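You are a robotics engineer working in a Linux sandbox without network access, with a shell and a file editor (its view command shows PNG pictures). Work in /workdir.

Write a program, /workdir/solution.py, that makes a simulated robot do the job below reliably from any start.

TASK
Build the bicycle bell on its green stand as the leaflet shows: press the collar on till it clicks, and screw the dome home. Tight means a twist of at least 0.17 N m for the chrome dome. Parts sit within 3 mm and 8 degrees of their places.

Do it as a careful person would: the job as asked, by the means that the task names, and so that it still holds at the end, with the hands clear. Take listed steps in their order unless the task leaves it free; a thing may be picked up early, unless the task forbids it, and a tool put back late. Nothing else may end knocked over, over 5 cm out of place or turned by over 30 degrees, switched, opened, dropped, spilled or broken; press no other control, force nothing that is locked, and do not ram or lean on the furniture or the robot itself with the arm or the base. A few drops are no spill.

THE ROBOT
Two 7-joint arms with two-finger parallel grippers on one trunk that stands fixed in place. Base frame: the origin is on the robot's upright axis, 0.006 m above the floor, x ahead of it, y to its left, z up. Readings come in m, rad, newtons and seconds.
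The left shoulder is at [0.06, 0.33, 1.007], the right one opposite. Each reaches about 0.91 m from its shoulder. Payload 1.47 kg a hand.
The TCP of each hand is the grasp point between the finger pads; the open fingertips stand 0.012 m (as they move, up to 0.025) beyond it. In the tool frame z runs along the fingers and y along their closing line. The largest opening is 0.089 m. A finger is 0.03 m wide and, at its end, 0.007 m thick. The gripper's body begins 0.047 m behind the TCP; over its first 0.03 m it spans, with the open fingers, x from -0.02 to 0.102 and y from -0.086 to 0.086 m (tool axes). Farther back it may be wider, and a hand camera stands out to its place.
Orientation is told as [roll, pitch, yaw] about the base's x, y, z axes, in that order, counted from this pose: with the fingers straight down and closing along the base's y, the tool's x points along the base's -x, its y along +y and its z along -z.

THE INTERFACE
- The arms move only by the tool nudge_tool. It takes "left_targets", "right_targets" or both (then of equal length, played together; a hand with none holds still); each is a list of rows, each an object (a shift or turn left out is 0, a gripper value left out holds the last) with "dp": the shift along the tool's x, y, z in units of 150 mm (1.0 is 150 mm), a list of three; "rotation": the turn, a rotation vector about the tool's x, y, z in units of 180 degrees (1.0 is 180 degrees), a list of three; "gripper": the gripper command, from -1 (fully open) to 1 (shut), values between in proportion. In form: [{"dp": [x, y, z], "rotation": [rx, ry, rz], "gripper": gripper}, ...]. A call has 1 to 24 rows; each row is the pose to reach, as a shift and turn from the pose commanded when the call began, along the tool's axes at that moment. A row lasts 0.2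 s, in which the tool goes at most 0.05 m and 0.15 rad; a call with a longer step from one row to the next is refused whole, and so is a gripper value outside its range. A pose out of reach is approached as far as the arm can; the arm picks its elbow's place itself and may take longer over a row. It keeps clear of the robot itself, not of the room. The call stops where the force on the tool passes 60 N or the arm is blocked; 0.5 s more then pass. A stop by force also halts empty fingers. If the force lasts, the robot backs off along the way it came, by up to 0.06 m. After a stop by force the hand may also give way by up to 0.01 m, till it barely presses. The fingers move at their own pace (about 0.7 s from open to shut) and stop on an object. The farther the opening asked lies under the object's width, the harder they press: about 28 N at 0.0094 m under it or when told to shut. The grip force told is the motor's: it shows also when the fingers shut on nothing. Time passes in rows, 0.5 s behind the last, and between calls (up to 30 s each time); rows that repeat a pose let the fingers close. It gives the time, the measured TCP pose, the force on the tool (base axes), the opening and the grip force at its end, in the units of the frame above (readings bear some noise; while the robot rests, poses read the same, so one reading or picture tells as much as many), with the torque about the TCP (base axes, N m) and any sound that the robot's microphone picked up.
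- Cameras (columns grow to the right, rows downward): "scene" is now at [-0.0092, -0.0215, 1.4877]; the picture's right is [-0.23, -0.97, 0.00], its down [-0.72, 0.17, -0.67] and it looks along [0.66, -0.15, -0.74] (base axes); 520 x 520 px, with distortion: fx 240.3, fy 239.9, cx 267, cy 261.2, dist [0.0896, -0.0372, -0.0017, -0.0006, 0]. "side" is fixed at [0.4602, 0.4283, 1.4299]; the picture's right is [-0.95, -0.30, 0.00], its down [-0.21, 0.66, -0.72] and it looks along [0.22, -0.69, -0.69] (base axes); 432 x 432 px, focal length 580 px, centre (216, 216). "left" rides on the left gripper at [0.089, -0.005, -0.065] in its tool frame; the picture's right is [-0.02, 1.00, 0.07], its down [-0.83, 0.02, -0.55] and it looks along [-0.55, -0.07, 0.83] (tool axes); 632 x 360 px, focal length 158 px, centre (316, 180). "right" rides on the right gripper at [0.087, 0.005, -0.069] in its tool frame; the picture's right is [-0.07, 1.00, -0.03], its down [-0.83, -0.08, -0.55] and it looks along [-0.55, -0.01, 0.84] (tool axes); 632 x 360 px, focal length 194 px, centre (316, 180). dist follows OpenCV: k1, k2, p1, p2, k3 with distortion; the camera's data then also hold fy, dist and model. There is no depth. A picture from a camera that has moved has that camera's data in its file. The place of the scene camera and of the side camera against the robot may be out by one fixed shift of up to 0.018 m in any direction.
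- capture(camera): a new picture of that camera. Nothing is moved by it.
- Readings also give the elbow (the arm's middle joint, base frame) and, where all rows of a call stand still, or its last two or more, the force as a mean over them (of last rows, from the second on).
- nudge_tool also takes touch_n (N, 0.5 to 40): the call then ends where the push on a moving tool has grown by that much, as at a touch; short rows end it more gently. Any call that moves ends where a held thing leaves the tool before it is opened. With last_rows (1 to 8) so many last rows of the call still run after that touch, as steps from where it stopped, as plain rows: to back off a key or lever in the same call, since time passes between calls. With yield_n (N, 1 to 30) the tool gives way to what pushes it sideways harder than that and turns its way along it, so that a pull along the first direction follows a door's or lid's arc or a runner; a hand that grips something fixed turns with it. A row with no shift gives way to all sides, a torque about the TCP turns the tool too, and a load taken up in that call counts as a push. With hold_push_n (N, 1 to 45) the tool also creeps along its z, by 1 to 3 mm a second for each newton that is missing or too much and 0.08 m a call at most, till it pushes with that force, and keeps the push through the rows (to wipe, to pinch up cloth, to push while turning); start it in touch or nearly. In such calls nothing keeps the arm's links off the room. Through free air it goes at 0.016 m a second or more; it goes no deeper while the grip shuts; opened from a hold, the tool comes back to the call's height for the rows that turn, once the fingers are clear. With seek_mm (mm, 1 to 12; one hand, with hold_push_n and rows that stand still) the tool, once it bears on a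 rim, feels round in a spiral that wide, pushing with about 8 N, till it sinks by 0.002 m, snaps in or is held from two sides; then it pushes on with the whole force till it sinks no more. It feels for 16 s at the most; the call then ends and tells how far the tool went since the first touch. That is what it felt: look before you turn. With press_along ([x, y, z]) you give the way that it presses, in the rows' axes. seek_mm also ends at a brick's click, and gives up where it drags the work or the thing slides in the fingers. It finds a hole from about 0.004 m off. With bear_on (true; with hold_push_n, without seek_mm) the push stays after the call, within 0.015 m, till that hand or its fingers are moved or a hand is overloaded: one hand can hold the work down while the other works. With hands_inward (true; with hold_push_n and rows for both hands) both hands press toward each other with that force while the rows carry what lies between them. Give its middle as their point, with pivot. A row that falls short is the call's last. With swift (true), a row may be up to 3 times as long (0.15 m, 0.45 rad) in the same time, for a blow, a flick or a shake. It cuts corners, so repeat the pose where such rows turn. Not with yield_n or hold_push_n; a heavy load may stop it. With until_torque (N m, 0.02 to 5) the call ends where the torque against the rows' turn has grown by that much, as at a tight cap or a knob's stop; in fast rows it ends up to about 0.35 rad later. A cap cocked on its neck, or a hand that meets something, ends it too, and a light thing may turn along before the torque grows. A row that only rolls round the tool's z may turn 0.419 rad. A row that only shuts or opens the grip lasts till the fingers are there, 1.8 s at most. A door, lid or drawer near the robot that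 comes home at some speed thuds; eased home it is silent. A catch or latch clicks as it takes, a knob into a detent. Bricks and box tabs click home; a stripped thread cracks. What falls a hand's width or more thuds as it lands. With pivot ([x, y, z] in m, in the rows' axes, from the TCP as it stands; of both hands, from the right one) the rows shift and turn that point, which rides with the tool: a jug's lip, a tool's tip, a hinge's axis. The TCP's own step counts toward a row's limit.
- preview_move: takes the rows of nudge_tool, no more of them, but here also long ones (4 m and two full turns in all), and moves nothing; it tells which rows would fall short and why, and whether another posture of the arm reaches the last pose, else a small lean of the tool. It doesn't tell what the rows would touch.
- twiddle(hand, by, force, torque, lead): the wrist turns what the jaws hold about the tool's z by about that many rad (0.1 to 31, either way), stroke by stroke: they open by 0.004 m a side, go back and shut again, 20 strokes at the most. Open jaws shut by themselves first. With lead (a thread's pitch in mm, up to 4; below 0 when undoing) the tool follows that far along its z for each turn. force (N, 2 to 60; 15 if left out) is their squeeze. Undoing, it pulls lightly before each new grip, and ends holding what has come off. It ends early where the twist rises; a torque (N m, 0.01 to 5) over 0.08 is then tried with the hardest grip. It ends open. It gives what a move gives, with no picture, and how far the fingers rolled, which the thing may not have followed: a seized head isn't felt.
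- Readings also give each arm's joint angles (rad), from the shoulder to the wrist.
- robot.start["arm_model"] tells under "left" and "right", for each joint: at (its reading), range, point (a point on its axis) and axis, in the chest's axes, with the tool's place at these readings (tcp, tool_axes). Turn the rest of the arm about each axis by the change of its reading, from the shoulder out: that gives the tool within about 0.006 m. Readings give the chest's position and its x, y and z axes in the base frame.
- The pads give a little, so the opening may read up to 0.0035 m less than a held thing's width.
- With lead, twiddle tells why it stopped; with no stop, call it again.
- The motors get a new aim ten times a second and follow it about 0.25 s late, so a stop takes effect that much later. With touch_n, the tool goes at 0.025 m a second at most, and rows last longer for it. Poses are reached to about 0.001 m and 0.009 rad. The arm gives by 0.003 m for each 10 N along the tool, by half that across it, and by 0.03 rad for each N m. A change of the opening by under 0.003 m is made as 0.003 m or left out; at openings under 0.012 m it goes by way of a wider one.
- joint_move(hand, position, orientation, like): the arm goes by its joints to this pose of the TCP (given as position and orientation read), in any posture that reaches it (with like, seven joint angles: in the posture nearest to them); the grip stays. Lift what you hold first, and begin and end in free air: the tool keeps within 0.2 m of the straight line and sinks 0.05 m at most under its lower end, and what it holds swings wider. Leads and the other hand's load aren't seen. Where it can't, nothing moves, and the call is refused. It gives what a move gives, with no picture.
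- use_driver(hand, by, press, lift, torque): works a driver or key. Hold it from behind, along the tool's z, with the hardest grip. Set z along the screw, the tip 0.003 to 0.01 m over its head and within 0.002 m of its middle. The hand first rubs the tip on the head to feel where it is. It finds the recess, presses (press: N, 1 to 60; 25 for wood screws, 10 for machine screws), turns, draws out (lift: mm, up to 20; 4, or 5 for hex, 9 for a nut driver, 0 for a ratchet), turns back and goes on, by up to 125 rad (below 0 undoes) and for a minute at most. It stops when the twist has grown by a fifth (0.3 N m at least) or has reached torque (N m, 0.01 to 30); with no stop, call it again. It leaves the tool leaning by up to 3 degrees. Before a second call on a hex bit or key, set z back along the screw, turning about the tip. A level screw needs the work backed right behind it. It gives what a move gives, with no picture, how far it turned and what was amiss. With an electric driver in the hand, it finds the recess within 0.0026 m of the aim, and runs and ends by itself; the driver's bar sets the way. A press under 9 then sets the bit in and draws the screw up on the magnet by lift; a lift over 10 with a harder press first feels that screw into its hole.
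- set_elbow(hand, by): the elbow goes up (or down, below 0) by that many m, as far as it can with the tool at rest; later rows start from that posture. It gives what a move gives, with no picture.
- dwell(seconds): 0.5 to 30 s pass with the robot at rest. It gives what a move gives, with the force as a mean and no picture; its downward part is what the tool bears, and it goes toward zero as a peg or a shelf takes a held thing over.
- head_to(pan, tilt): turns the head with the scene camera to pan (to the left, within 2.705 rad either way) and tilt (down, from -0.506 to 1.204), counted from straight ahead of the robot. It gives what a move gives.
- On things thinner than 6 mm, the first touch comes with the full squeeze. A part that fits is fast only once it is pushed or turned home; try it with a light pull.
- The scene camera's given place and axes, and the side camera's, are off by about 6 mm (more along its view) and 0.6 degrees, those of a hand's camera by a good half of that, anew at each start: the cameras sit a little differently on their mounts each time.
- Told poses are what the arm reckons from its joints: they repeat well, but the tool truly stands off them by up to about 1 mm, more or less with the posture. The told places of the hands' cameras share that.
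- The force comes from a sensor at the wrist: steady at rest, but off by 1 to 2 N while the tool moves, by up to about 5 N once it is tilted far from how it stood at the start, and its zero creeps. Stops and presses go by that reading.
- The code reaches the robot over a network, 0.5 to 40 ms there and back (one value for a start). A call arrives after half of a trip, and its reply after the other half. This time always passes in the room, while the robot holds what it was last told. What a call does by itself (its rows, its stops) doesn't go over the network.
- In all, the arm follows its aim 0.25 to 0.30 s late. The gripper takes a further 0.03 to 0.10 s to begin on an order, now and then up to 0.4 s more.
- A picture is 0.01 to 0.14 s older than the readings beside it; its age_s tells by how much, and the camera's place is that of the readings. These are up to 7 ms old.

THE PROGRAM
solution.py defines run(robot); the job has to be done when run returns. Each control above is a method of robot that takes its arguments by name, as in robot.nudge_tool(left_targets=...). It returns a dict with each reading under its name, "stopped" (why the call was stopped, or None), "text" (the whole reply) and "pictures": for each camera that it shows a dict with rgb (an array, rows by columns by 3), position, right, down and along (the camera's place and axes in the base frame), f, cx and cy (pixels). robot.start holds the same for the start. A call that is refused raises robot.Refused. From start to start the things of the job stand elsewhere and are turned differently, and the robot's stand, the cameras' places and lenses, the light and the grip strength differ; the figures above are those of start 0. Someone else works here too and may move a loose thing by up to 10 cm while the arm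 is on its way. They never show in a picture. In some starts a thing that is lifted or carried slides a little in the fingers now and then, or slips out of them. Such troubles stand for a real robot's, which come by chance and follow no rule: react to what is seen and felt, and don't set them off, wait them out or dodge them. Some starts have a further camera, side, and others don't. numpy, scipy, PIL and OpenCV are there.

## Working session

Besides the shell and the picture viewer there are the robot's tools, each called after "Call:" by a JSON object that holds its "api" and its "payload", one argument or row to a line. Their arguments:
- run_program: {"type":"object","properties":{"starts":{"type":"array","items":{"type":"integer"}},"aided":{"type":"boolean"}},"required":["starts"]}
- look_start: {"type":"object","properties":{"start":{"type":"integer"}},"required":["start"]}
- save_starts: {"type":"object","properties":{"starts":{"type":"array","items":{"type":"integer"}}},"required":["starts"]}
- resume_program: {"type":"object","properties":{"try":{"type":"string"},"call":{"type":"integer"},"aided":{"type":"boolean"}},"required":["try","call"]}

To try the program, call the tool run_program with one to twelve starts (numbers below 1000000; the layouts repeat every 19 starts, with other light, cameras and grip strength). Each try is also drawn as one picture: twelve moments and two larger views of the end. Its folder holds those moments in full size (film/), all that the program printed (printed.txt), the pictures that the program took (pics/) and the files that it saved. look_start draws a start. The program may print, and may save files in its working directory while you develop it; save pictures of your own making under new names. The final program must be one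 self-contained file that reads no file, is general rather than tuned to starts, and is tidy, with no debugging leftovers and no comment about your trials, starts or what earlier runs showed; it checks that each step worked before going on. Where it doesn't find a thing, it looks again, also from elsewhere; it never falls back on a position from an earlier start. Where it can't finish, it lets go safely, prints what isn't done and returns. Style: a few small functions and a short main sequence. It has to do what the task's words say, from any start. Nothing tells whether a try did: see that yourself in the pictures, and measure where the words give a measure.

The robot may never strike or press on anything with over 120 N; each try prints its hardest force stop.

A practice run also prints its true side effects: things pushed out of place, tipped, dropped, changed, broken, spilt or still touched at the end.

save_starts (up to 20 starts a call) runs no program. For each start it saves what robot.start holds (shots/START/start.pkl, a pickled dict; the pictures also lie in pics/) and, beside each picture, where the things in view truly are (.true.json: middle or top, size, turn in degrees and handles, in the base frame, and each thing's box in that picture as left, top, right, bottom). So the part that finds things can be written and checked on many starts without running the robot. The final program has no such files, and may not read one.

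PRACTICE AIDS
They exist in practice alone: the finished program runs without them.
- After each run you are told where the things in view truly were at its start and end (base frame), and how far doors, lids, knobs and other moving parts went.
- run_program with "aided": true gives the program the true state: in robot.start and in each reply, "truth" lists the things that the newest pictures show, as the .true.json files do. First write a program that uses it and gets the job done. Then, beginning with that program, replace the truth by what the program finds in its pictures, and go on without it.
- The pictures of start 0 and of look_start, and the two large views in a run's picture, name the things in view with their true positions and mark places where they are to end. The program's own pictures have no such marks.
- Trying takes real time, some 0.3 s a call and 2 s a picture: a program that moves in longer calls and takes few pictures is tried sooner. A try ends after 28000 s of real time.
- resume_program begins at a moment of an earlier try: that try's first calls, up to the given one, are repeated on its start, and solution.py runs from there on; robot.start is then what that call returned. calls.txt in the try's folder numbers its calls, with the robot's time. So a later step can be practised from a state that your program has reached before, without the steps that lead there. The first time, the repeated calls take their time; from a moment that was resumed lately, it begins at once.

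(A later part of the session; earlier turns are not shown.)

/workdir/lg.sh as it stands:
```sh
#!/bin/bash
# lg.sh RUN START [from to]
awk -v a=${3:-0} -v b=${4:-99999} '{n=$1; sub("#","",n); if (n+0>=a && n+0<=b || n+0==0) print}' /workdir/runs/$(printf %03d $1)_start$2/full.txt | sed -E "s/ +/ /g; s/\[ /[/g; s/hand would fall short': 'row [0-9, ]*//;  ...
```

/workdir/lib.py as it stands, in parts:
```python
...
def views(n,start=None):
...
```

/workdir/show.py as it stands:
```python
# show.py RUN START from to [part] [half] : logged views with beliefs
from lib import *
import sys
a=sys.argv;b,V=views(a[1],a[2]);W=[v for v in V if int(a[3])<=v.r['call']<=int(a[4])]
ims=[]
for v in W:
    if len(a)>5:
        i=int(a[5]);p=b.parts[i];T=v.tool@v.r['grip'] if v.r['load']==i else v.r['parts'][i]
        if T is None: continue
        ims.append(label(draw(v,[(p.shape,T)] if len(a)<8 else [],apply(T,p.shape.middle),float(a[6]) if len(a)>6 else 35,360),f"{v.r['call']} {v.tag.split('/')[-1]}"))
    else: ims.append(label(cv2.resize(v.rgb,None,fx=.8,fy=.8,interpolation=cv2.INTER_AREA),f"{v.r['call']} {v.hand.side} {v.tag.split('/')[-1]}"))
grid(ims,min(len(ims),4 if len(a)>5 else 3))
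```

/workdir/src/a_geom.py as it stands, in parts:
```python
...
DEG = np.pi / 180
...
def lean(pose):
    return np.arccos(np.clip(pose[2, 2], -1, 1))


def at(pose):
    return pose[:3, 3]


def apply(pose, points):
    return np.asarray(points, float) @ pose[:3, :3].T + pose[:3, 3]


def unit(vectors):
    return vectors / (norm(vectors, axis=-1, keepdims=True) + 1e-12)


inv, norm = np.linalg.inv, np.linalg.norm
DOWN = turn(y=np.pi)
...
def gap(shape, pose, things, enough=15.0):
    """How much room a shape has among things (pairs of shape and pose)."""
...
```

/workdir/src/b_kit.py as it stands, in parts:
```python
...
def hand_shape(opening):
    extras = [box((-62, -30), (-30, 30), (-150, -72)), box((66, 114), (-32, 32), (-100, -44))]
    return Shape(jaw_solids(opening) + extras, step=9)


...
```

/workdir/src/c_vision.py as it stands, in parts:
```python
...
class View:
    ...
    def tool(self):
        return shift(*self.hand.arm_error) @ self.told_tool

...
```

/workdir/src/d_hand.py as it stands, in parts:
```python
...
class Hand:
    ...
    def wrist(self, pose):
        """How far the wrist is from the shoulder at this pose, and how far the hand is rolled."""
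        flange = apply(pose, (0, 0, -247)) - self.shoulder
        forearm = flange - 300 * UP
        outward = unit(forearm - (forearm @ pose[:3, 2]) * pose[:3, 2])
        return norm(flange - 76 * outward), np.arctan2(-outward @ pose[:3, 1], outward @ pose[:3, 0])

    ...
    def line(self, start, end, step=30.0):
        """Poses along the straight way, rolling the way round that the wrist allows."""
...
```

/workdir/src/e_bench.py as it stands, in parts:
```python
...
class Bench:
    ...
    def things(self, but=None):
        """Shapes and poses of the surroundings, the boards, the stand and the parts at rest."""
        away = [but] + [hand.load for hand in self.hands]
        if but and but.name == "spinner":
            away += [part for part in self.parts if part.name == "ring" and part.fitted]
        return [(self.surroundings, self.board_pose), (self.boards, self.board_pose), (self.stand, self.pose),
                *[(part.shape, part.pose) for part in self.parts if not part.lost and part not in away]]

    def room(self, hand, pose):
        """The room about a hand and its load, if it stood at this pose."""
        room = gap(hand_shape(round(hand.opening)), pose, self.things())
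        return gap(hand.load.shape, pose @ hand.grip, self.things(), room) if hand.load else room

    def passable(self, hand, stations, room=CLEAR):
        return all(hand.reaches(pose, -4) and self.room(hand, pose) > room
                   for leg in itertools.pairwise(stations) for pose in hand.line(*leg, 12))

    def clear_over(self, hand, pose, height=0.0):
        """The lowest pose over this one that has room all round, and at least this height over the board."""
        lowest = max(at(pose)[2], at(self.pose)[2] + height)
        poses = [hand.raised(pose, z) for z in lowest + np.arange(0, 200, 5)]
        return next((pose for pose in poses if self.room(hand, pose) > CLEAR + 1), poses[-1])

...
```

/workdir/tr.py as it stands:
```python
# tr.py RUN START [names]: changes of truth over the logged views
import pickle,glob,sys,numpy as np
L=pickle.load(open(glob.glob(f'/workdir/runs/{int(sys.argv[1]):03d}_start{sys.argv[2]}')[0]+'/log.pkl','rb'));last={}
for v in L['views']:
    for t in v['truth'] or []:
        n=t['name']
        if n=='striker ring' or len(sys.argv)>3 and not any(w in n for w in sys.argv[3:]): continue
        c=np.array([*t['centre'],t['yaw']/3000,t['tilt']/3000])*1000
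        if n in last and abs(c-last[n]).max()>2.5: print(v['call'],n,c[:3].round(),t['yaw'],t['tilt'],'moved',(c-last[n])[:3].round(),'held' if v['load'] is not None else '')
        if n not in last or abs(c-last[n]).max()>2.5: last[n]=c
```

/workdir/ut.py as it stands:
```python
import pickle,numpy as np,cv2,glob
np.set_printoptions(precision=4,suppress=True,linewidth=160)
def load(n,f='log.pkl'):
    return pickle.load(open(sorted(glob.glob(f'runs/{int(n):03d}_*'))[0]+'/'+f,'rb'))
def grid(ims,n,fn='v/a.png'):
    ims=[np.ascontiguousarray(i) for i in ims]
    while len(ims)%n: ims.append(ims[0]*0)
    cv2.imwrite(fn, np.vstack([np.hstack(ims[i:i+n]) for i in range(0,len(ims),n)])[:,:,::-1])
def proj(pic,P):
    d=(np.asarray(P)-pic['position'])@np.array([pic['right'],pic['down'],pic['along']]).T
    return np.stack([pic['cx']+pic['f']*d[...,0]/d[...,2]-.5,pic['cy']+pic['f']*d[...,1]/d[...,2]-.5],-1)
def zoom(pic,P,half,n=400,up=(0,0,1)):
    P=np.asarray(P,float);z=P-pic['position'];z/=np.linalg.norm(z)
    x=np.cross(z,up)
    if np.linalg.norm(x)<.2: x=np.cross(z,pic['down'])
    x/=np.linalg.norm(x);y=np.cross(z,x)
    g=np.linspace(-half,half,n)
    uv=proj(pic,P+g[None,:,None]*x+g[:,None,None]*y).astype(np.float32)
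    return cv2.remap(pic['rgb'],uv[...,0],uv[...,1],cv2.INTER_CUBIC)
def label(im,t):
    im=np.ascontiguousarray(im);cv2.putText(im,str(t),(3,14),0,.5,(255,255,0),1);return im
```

```bash
cd /workdir && W=190 ./lg.sh 21 2 0 345; echo; ./lg.sh 21 9 | head -20; python3 tr.py 21 2 base
```

```text
#60 kit 0.64 [637.93 -200.63 760.48] [-0.82 -0.35 0.27] 0.91 14 [2.64 -0.96 -3.42 0.01 -0.03 0.2 -0.48 -0.37 -0.16 -0.23 1.37 -0.56 0.14 -0.03 -0.17 0.48 0.38 0.15]
#78 stand 0.6 1 [-0.01 0.11] -0.14
#78 edge -280.0 [-0.23 -0.12 -0. ] 0.09
#78 search dome [0.37 0.12 0.04 0.03] [156.1 71.2 -0.1] lean 0 | true d [1.1 -1. 0.3] tilt 0
#78 search lever [0.66] [-237.7 -68.5 -11.2] lean 0 | true d [2.6 0.7 0.1] tilt 0
#78 search spinner [0.68] [-170.6 41.6 -0.1] lean 0 | true d [0.5 0.5 0.1] tilt 0
#78 search cog [0.51] [-78.5 -36.9 4.5] lean 0 | true d [0.4 0.3 0.3] tilt 0
#78 search collar [0.46] [78.9 27.9 5.3] lean 0 | true d [0.9 -0.7 0.8] tilt 0
#78 search spring [0.56] [-78.5 32.4 -0. ] lean 0 | true d [0.8 0.3 5.9] tilt 0
#78 search ring [0.5] [78.3 -41.3 7.4] lean 0 | true d [0.3 -1.2 0.2] tilt 0
#78 search ring [0.49] [78.3 -41.4 7.4] lean 0 | true d [0.3 -1.2 0.2] tilt 0
#88 confirm lever 0.79 [-237.6 -68.9 -11.1] lean 0 | true d [3. 0.7 0.1] tilt 0
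#91 plan lever right FIT w 1.96 6.96 tilt [-0. -0.] ends 0 at [-2. -17. 58.] yaw 126 grip [-5. 29. 31.] room 2.08
#95 hover 0.59 True [0.9 -0.2 -0. ]
#101 closed 2.1 1.96 [0.89 0.19 -0.57] [0.2 -0.1 0. ]
#102 lifted 2.1 [0. -0.5 -0.2]
#108 stand 0.55 1 [-0.08 -0.11] -0.17
#108 in hand [0.39 0.05 0.09 0.3 0.29 0.09] [0.45 0.1 0.31]
#108 held [-1.3 -16.9 71.7] lean 1 | true d [0.3 2.7 1.3] tilt 0
 #112 nudge_tool row 6: touch {} 
#112 blocked [0.26 -0.33 7.15] [-1. -0.7 -0.1]
 #113 nudge_tool {'the right tool went since the first touch': [0.0021, -0.0099, 0.0]} 
#113 lowered [2.86 -9.93 -0.65] [3.6 2.4 4.3]
#127 stand 0.63 10 [2.8 -8.87] 3.14
#127 review lever [0.57 0.57 0.56 0.31] [-0.25 -0.11 0.02] -6.16 [7.6 -12.8 57.5] lean 1 | true d [0. 2.9 0.4] tilt 0
#136 confirm lever 0.69 [7.7 -12.7 57.5] lean 0 | true d [0. 3. 0.4] tilt 0
#137 plan lever right FIT w 1.96 6.96 tilt [0. 0.] ends 0 at [-2. -17. 58.] yaw 126 grip [0. 29. 31.] room 2.37
#142 hover 0.46 True [0.32 0.41 -0. ]
#148 closed 2.1 1.96 [-0.15 0.33 1.06] [0.2 -0.3 0. ]
#162 stand 0.59 1 [-0.05 0.01] 0.01
#162 review lever [0.59 0.59 0.58 0.47] [-0.08 0.14 0.32] -0.09 [7.5 -12.5 57.8] lean 0 | true d [-0.6 2.1 0.1] tilt 0
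#173 confirm spring 0.53 [-78.3 32.6 5.5] lean 0 | true d [0.7 0.5 0.4] tilt 0
#174 plan spring right FIT w 10.37 24.37 tilt [-0. 0.] ends 0 at [-2. -17. 59.] yaw 88 grip [5. 0. 28.] room 1.1
#179 hover 0.45 True [0.24 -0.26 -0. ]
#185 closed 10.5 10.37 [-0.78 -0.1 -0.31] [0.3 -0.1 0.7]
#186 lifted 10.5 [0.2 0.1 -0.6]
#191 stand 0.64 1 [-0.41 0.07] 0.15
#191 in hand [0.34 0.14 0.23 0.26 0.23 0.17] [0.02 -0.03 0. ]
#191 held [8. -11.7 71.5] lean 0 | true d [-0.1 0.5 0.4] tilt 1
#195 lowered [0.1 0.63 0.83] [-0.2 -0.2 0. ]
#208 stand 0.64 1 [0.26 -0.12] -0.06
#208 lever [-0.16 0.01 0.32] -0.04
#208 review spring [0.45 0.41 0.31 0.24] [-0.46 0.56 0.24] -0.13 [7.4 -13.1 59.6] lean 1 | true d [0.2 -0.4 0.3] tilt 0
#217 confirm cog 0.45 [-78.4 -36.9 4.6] lean 0 | true d [0.4 0.4 0.3] tilt 0
#218 plan cog right FIT w 16.38 30.38 tilt [-7. -7.] ends 0 at [12. -0. 58.] yaw -168 grip [6. 0. 30.] room 4
#222 hover 0.26 True [0.61 0.63 0. ]
#228 closed 16.5 16.38 [0.98 -0.16 -0.18] [0.2 -0.5 0.1]
#229 lifted 16.5 [0.1 -0.1 -0.4]
#234 stand 0.54 1 [0.05 -0.28] 0.09
#234 in hand [0.06 0.04 0.04 0.04 0.05 0.05] [0.31 0.01 0.35]
#234 held [21.5 5.3 71.8] lean 1 | true d [-0.1 0.3 1.1] tilt 1
 #237 nudge_tool row 6: touch {} 
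#237 blocked [-0.01 0.02 7.97] [0.1 -0.2 0.1]
 #238 nudge_tool row 3: it sank and bears again, or is held from two sides; the com {'the right tool went since the first touch': [-0.0003, 0.0001, -0.0087]} 
#238 lowered [-0.11 0.32 -0.53] [-0.3 -0.5 0.2]
#251 stand 0.63 1 [0.11 0.22] -0.24
#251 lever [-0.08 -0.06 0.32] 0.18
#251 review cog [0.35 0.36 0.3 0.17] [-0.11 -0.22 2.03] 0.37 [21.1 4.6 59.5] lean 0 | true d [0.6 -0.2 -1.7] tilt 0
#260 confirm cog 0.41 [21.3 5.2 57.5] lean 0 | true d [0.1 0.1 0.4] tilt 0
#269 confirm spinner 0.7 [-170.9 41.5 -0.1] lean 0 | true d [0.6 0.1 0.1] tilt 0
#270 plan spinner right FIT w 10.92 24.92 tilt [-0. -0.] ends 0 at [0. 0. 58.] yaw 180 grip [5. 0. 34.] room 4
#274 hover 0.62 True [0.89 0.51 -0. ]
#280 closed 11.1 10.92 [-0.1 0.09 -0.55] [-0.1 -0.4 0.1]
#281 lifted 11.1 [-0.3 -0.4 0.1]
#286 stand 0.63 1 [-0.41 -0.36] -0.03
#286 in hand [0.55 0.15 0.31 0.43 0.42 0.2 ] [0.32 0.13 0.35]
#286 held [7.3 4.8 86.6] lean 1 | true d [0.5 0.4 0.4] tilt 0
#294 lowered [0.13 0.11 -0.33] [-0.5 -0.5 2.1]
#306 stand 0.64 1 [0.2 0.12] -0.02
#306 lever [-0.02 -0.18 0.32] 0.08
#306 review spinner [0.54 0.54 0.5 0.28 0.19 0.17 0.13 0.12 0.12] [0.01 0.07 0.08] 0.51 [8.7 4.4 57.6] lean 1 | true d [0.1 -0.4 0.4] tilt 0
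#316 confirm ring 0.53 [79. -41.7 7.5] lean 0 | true d [0.7 -0.5 0.2] tilt 0
Trouble: the ring cannot be taken where it lies
#331 confirm ring 0.53 [79.1 -41.7 7.4] lean 0 | true d [0.8 -0.5 0.2] tilt 0
Trouble: the ring cannot be taken where it lies
Trouble: the ring cannot be taken where it lies
Trouble: the ring cannot be taken where it lies
Trouble: the ring cannot be taken where it lies
Trouble: the ring cannot be taken where it lies
Trouble: the ring cannot be taken where it lies
Trouble: the ring cannot be taken where it lies
Trouble: the ring cannot be taken where it lies
Trouble: the ring cannot be taken where it lies
Trouble: the ring cannot be taken where it lies
Trouble: the ring cannot be taken where it lies
Trouble: the ring cannot be taken where it lies
Trouble: the ring cannot be taken where it lies
Trouble: the ring cannot be taken where it lies
Trouble: the ring cannot be taken where it lies
Not done: ring, ring, collar, dome

#38 kit 0.67 [639.31 178.98 760.7 ] [-2.2 0.51 0.53] 0.96 7 [-2.04 -1.02 0.74 -0.12 -0.14 -0.1 -0.02 -0.07 -0.12 0.42 -0.44 0.6 0.16 0.17 0.01 0.02 0.07 0.11]
Trouble: a place cannot be seen
 #42 nudge_tool row 3: touch {} 
Trouble: no way is free for the right hand
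Trouble: no way is free for the right hand
Trouble: no way is free for the right hand
 #50 nudge_tool {'right hand out of reach, approached as far as the arm can': 'row 2 (row 2: the arm is stretched; short by 0.008 m and 0.0 rad)'} [array([0.1, 0.4, -0.2, 0.4, 0.1, 2.3, 1.5])]
Trouble: the right hand did not get through (out of reach)
 #53 nudge_tool {'right hand out of reach, approached as far as the arm can': 'row 1 (row 1: the arm is stretched; short by 0.003 m and 0.0 rad)'} [array([0.1, 0.4, -0.2, 0.4, 0.1, 2.3, 1.5])]
Trouble: no way is free for the right hand
 #56 nudge_tool {'right hand out of reach, approached as far as the arm can': 'row 1 (row 1: the arm is stretched; short by 0.003 m and 0.0 rad)'} [array([0.1, 0.4, -0.2, 0.4, 0.1, 2.3, 1.5])]
Trouble: no way is free for the right hand
 #59 nudge_tool {'right hand out of reach, approached as far as the arm can': 'row 2 (row 2: the arm is stretched; short by 0.006 m and 0.0 rad)'} [array([0.1, 0.4, -0.2, 0.4, 0.1, 2.3, 1.5])]
Trouble: no way is free for the right hand
 #60 nudge_tool {'right hand out of reach, approached as far as the arm can': 'row 2 (row 2: the arm is stretched; short by 0.022 m and 0.0 rad)'} [array([0.1, 0.4, -0.2, 0.4, 0.1, 2.3, 1.5])]
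Trouble: the right hand did not get through (out of reach)
 #63 nudge_tool {'right hand out of reach, approached as far as the arm can': 'row 1 (row 1: the arm is stretched; short by 0.003 m and 0.0 rad)'} [array([0.1, 0.4, -0.2, 0.4, 0.1, 2.3, 1.5])]
Trouble: no way is free for the right hand
 #66 nudge_tool {'right hand out of reach, approached as far as the arm can': 'row 1 (row 1: the arm is stretched; short by 0.003 m and 0.0 rad)'} [array([0.1, 0.4, -0.2, 0.4, 0.1, 2.3, 1.5])]
Trouble: no way is free for the right hand
120 bell base [ 640. -209.  802.] -95.0 0 moved [ 3. -8.  0.] 
```

```bash
cd /workdir && cat > t13.py <<'E'
from lib import *
b,V=views(21,9)
for v in V: print(v.n,v.r['call'],v.hand.side,apply(inv(b.pose),at(v.tool)).round(),round(lean(v.tool@DOWN)/DEG),np.array(v.hand.wrist(v.tool)),round(b.room(v.hand,v.tool),1),np.array(v.r['joints']))
v=V[-1];h=v.hand;h.pose=v.tool;h.opening=89
print([gap(hand_shape(89),h.pose,[t]) for t in b.things()])
for z in (55,105,160,200,260):
    s=b.clear_over(h,h.pose,z);print(z,apply(inv(b.pose),at(s)).round(),[(round(h.wrist(p)[0]),round(b.room(h,p))) for p in h.line(h.pose,s,12)],b.passable(h,[s,h.home]))
E
python3 t13.py; python3 show.py 21 9 0 38
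```

```text
0 5 left [-151.   19.  299.] 35 [414.03   0.01] 15.0 [ 0.21 -0.13 -0.21  2.16 -0.04  0.49  0.03]
1 8 left [ 74. -37. 299.] 35 [467.58  -0.63] 15.0 [ 0.35  0.06  0.1   1.93 -0.44  0.64  0.73]
2 12 right [ 494. -146.  300.] 35 [412.36  -0.01] -18.0 [ 0.33 -0.14 -0.33  2.17 -0.07  0.49  0.05]
3 15 right [265. -87. 299.] 35 [467.24   0.63] 15.0 [ 0.46  0.06 -0.01  1.93 -0.43  0.64  0.73]
4 20 left [-11.  27. 191.] 1 [574.04   2.34] 15.0 [ 0.01  0.54  0.28  1.37 -0.15  1.25 -2.25]
5 23 left [-36.  15. 132.] 20 [540.07   1.33] 15.0 [ 0.27  0.52  0.05  1.57 -0.41  1.13 -1.25]
6 26 left [-56. -25. 175.] 20 [443.61   1.  ] 15.0 [ 0.01  0.15  0.1   2.04  0.36  0.75 -1.08]
7 29 left [-21. -47. 120.] 0 [487.29  -0.01] 15.0 [ 0.26  0.35  0.01  1.84 -0.    0.95  0.01]
8 32 left [  2.  15. 192.] 20 [639.03  -0.6 ] 15.0 [ 0.18  0.9  -0.04  0.73  0.23  1.8   0.61]
9 35 left [ 55. -28. 120.] 15 [544.65  -1.78] 15.0 [ 0.7   0.57 -0.33  1.55 -0.1   1.06  1.72]
10 38 left [ 44.  15. 129.] 10 [542.68  -2.25] 15.0 [ 0.51  0.56 -0.31  1.55  0.36  0.96  2.1 ]
[15.0, 15.0, 15.0]
55 [ 44.  15. 129.] [(543, 15)] True
105 [ 44.  15. 129.] [(543, 15)] True
160 [ 44.  15. 160.] [(545, 15), (547, 15), (550, 15)] True
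200 [ 44.  15. 200.] [(545, 15), (548, 15), (551, 15), (555, 15), (558, 15), (562, 15)] True
260 [ 44.  15. 260.] [(545, 15), (548, 15), (551, 15), (555, 15), (559, 15), (562, 15), (567, 15), (571, 15), (575, 15), (580, 15), (585, 15)] True
```

View /workdir/runs/021_start9/film.png

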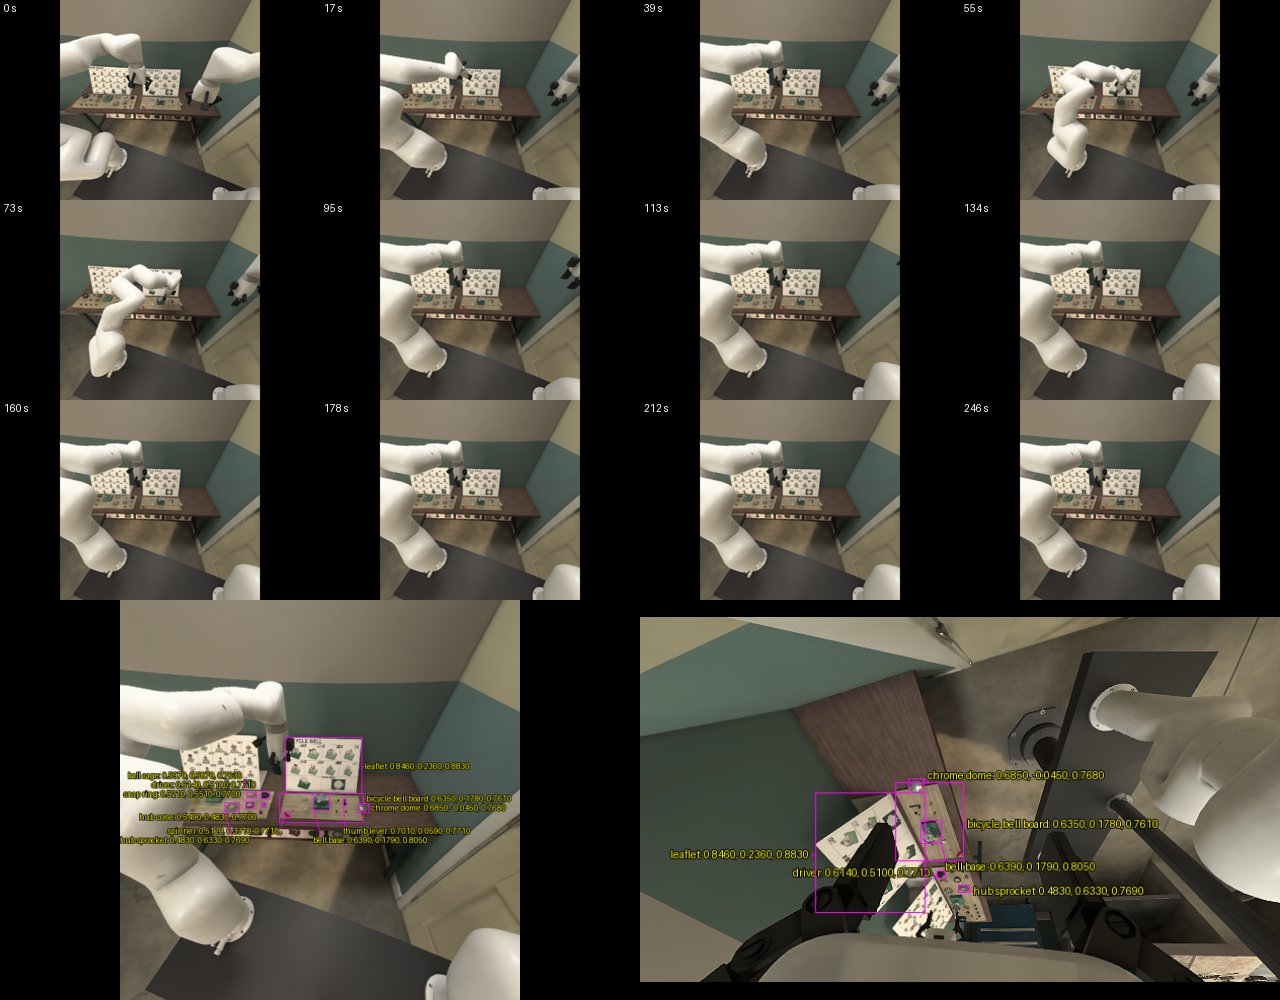

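```bash
cd /workdir && ls runs/021_start9 runs/021_start9/pics | head -40; sed -n 38,46p runs/021_start9/calls.txt; cat > t14.py <<'E'
# kit position in base frame for all layouts, home in kit frame
import json,glob,numpy as np
for s in range(19):
    for f in glob.glob(f'shots/{s}/pics/*scene.true.json'):
        T=json.load(open(f));T=T if isinstance(T,list) else T.get('things',T)
        t=[t for t in T if t['name']=='bell base'][0];c=np.array(t['centre'])*1000;a=np.radians(t['yaw']);R=np.array([[np.cos(a),np.sin(a)],[-np.sin(a),np.cos(a)]])
        import pickle;S=pickle.load(open(f'shots/{s}/start.pkl','rb'))
        print(s,c,t['yaw'],'home R',(R@(np.array([540,-330])-c[:2])).round(),'L',(R@(np.array([540,330])-c[:2])).round(),'start R',(R@(1000*np.array(S['right_position'][:2])-c[:2])).round(),S['right_position'],S['left_position'],S['head pan, tilt'])
E
python3 t14.py
```

```text
runs/021_start9:
calls.txt
film
film.png
full.txt
log.pkl
pics
printed.txt
solution.py

runs/021_start9/pics:
000_left.json
000_left.png
000_right.json
000_right.png
000_scene.json
000_scene.png
000_side.json
000_side.png
008_left.json
008_left.png
011_left.json
011_left.png
017_right.json
017_right.png
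020_right.json
020_right.png
027_left.json
027_left.png
031_left.json
031_left.png
035_left.json
035_left.png
038_left.json
038_left.png
042_left.json
042_left.png
046_left.json
046_left.png
049_left.json
38 76.9 s capture
39 83.7 s nudge_tool
40 88.2 s dwell
41 89.2 s dwell
42 90.4 s nudge_tool
43 93.6 s nudge_tool
44 95.2 s dwell
45 96.3 s dwell
46 98.4 s nudge_tool
0 [ 687. -121.  795.] -95.0 home R [ 221. -128.] L [-436. -186.] start R [ 260. -216.] [0.4492, -0.3609, 1.0238] [0.3805, 0.0918, 1.0701] [-0.227, 0.831]
1 [697. -24. 798.] -93.0 home R [ 314. -141.] L [-345. -175.] start R [ 151. -256.] [0.4335, -0.1611, 1.0389] [0.4231, 0.1892, 1.0687] [-0.133, 0.826]
2 [ 637. -201.  802.] -98.0 home R [141. -78.] L [-512. -170.] start R [  94. -244.] [0.3825, -0.2599, 1.1181] [0.4622, 0.0274, 1.0512] [-0.206, 0.831]
3 [674. 125. 794.] -78.0 home R [ 417. -226.] L [-228.  -88.] start R [ 116. -317.] [0.3877, -0.0548, 1.0913] [0.4008, 0.2312, 1.0583] [0.154, 0.82]
4 [712.  91. 796.] -77.0 home R [ 372. -262.] L [-272. -114.] start R [  84. -355.] [0.3853, -0.0708, 1.1046] [0.4629, 0.2681, 1.0168] [0.244, 0.618]
5 [ 652. -168.  808.] -101.0 home R [180. -79.] L [-467. -205.] start R [ 119. -237.] [0.3966, -0.2391, 1.0869] [0.3882, 0.0522, 1.0518] [-0.12, 0.791]
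6 [678.  29. 786.] -76.0 home R [ 315. -221.] L [-325.  -61.] start R [ 161. -310.] [0.4165, -0.2018, 1.0779] [0.4235, 0.1866, 1.0161] [-0.033, 0.878]
7 [ 705. -223.  796.] -100.0 home R [ 134. -144.] L [-516. -259.] start R [ 261. -200.] [0.4628, -0.4456, 1.023] [0.3885, 0.0464, 1.0491] [-0.162, 0.789]
8 [645. 121. 796.] -75.0 home R [ 408. -218.] L [-229.  -47.] start R [ 200. -265.] [0.4404, -0.1411, 1.0238] [0.4063, 0.2223, 1.0825] [-0.073, 0.85]
9 [639. 179. 805.] -76.0 home R [ 470. -219.] L [-170.  -60.] start R [ 210. -321.] [0.3783, -0.1023, 1.1076] [0.4091, 0.2707, 1.1216] [0.286, 0.789]
10 [ 635. -175.  803.] -104.0 home R [173. -55.] L [-467. -214.] start R [ 329. -119.] [0.4403, -0.4654, 1.0085] [0.4628, 0.0004, 1.1155] [-0.398, 0.853]
11 [ 696. -158.  801.] -98.0 home R [ 192. -131.] L [-462. -222.] start R [ 119. -285.] [0.3976, -0.2362, 1.0806] [0.3889, 0.0484, 1.0589] [-0.131, 0.791]
12 [657. -83. 793.] -83.0 home R [ 231. -146.] L [-424.  -66.] start R [ 111. -269.] [0.4037, -0.2263, 1.0863] [0.4416, 0.1389, 1.047] [-0.295, 0.855]
13 [ 639. -206.  803.] -101.0 home R [141. -74.] L [-507. -199.] start R [ 147. -264.] [0.3522, -0.2995, 1.1042] [0.3855, 0.0694, 1.1084] [-0.218, 0.803]
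14 [ 629. -137.  792.] -94.0 home R [199. -75.] L [-460. -121.] start R [ 176. -176.] [0.4413, -0.3007, 1.0475] [0.3746, 0.1149, 1.0728] [-0.232, 0.929]Traceback (most recent call last):
  File "/workdir/t14.py", line 6, in <module>
    t=[t for t in T if t['name']=='bell base'][0];c=np.array(t['centre'])*1000;a=np.radians(t['yaw']);R=np.array([[np.cos(a),np.sin(a)],[-np.sin(a),np.cos(a)]])
      ~~~~~~~~~~~~~~~~~~~~~~~~~~~~~~~~~~~~~~~~^^^
IndexError: list index out of range
```

View /workdir/v/a.png

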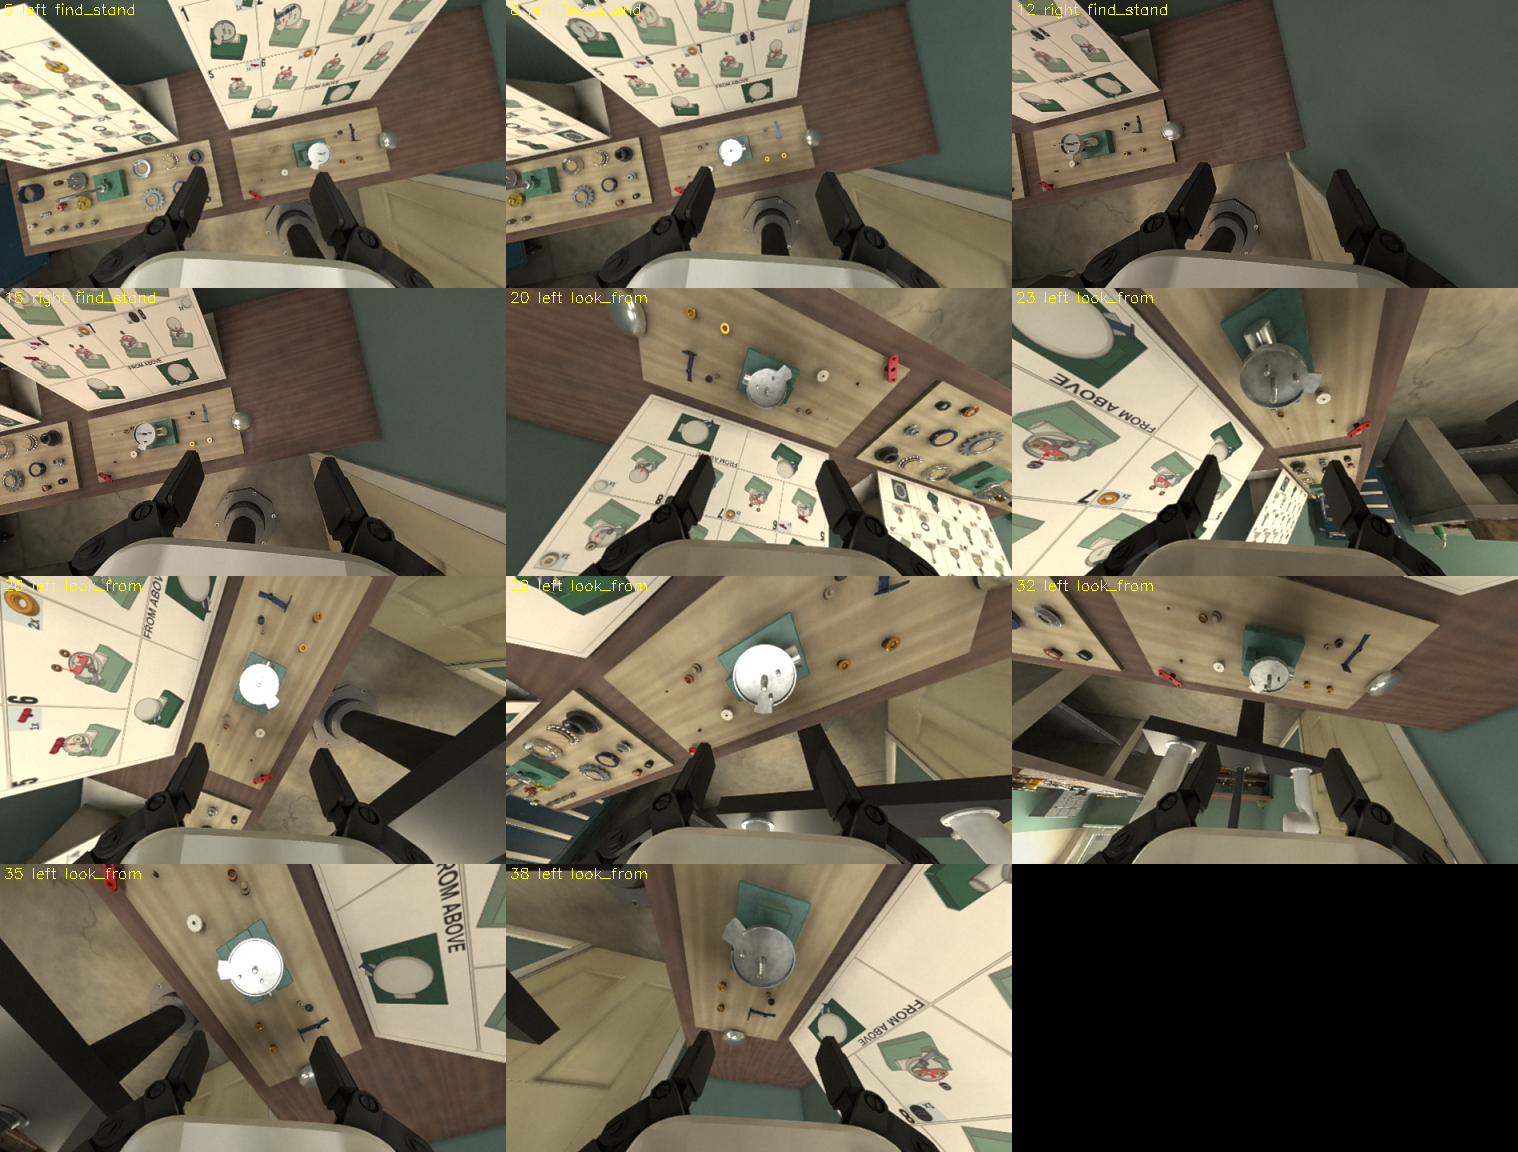

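```bash
cd /workdir && cat > t13.py <<'E'
from lib import *
b,V=views(21,9)
def ray(v,px):
    T=inv(b.pose)@v.camera;d=T[:3,:3]@np.r_[(np.array(px)-v.centre)/v.focal,1];return at(T),unit(d)
def hit(v,px,z):
    o,d=ray(v,px);return o+d*(z-o[2])/d[2]
print(hit(V[2],((1305-1012)/.8,147/.8),-12),hit(V[3],(382/.8,(438-288)/.8),-12),hit(V[1],((939-506)/.8,150/.8),-12))
print('floor',hit(V[2],((1288-1012)/.8,160/.8),-767),hit(V[3],(310/.8,(456-288)/.8),-767),hit(V[1],((853-506)/.8,186/.8),-767),hit(V[0],(362/.8,185/.8),-767))
E
python3 t13.py; python3 - <<'E'
import cv2
a=cv2.imread('/workdir/runs/021_start9/film/'+sorted(__import__('os').listdir('/workdir/runs/021_start9/film'))[4]);print(a.shape)
b=cv2.imread('/workdir/runs/021_start9/pics/000_scene.png')
cv2.imwrite('/workdir/v/b.png',cv2.hconcat([cv2.resize(a,(780,780)),cv2.resize(b,(780,780))]))
E
```

```text
[ 584.24 -132.98  -12.  ] [ 584.76 -131.71  -12.  ] [ 581.6  -124.83  -12.  ]
floor [ 579.43 -235.16 -767.  ] [ 602.44 -296.24 -767.  ] [ 747.48 -500.06 -767.  ] [ 645.49 -462.32 -767.  ]
(400, 640, 3)
```

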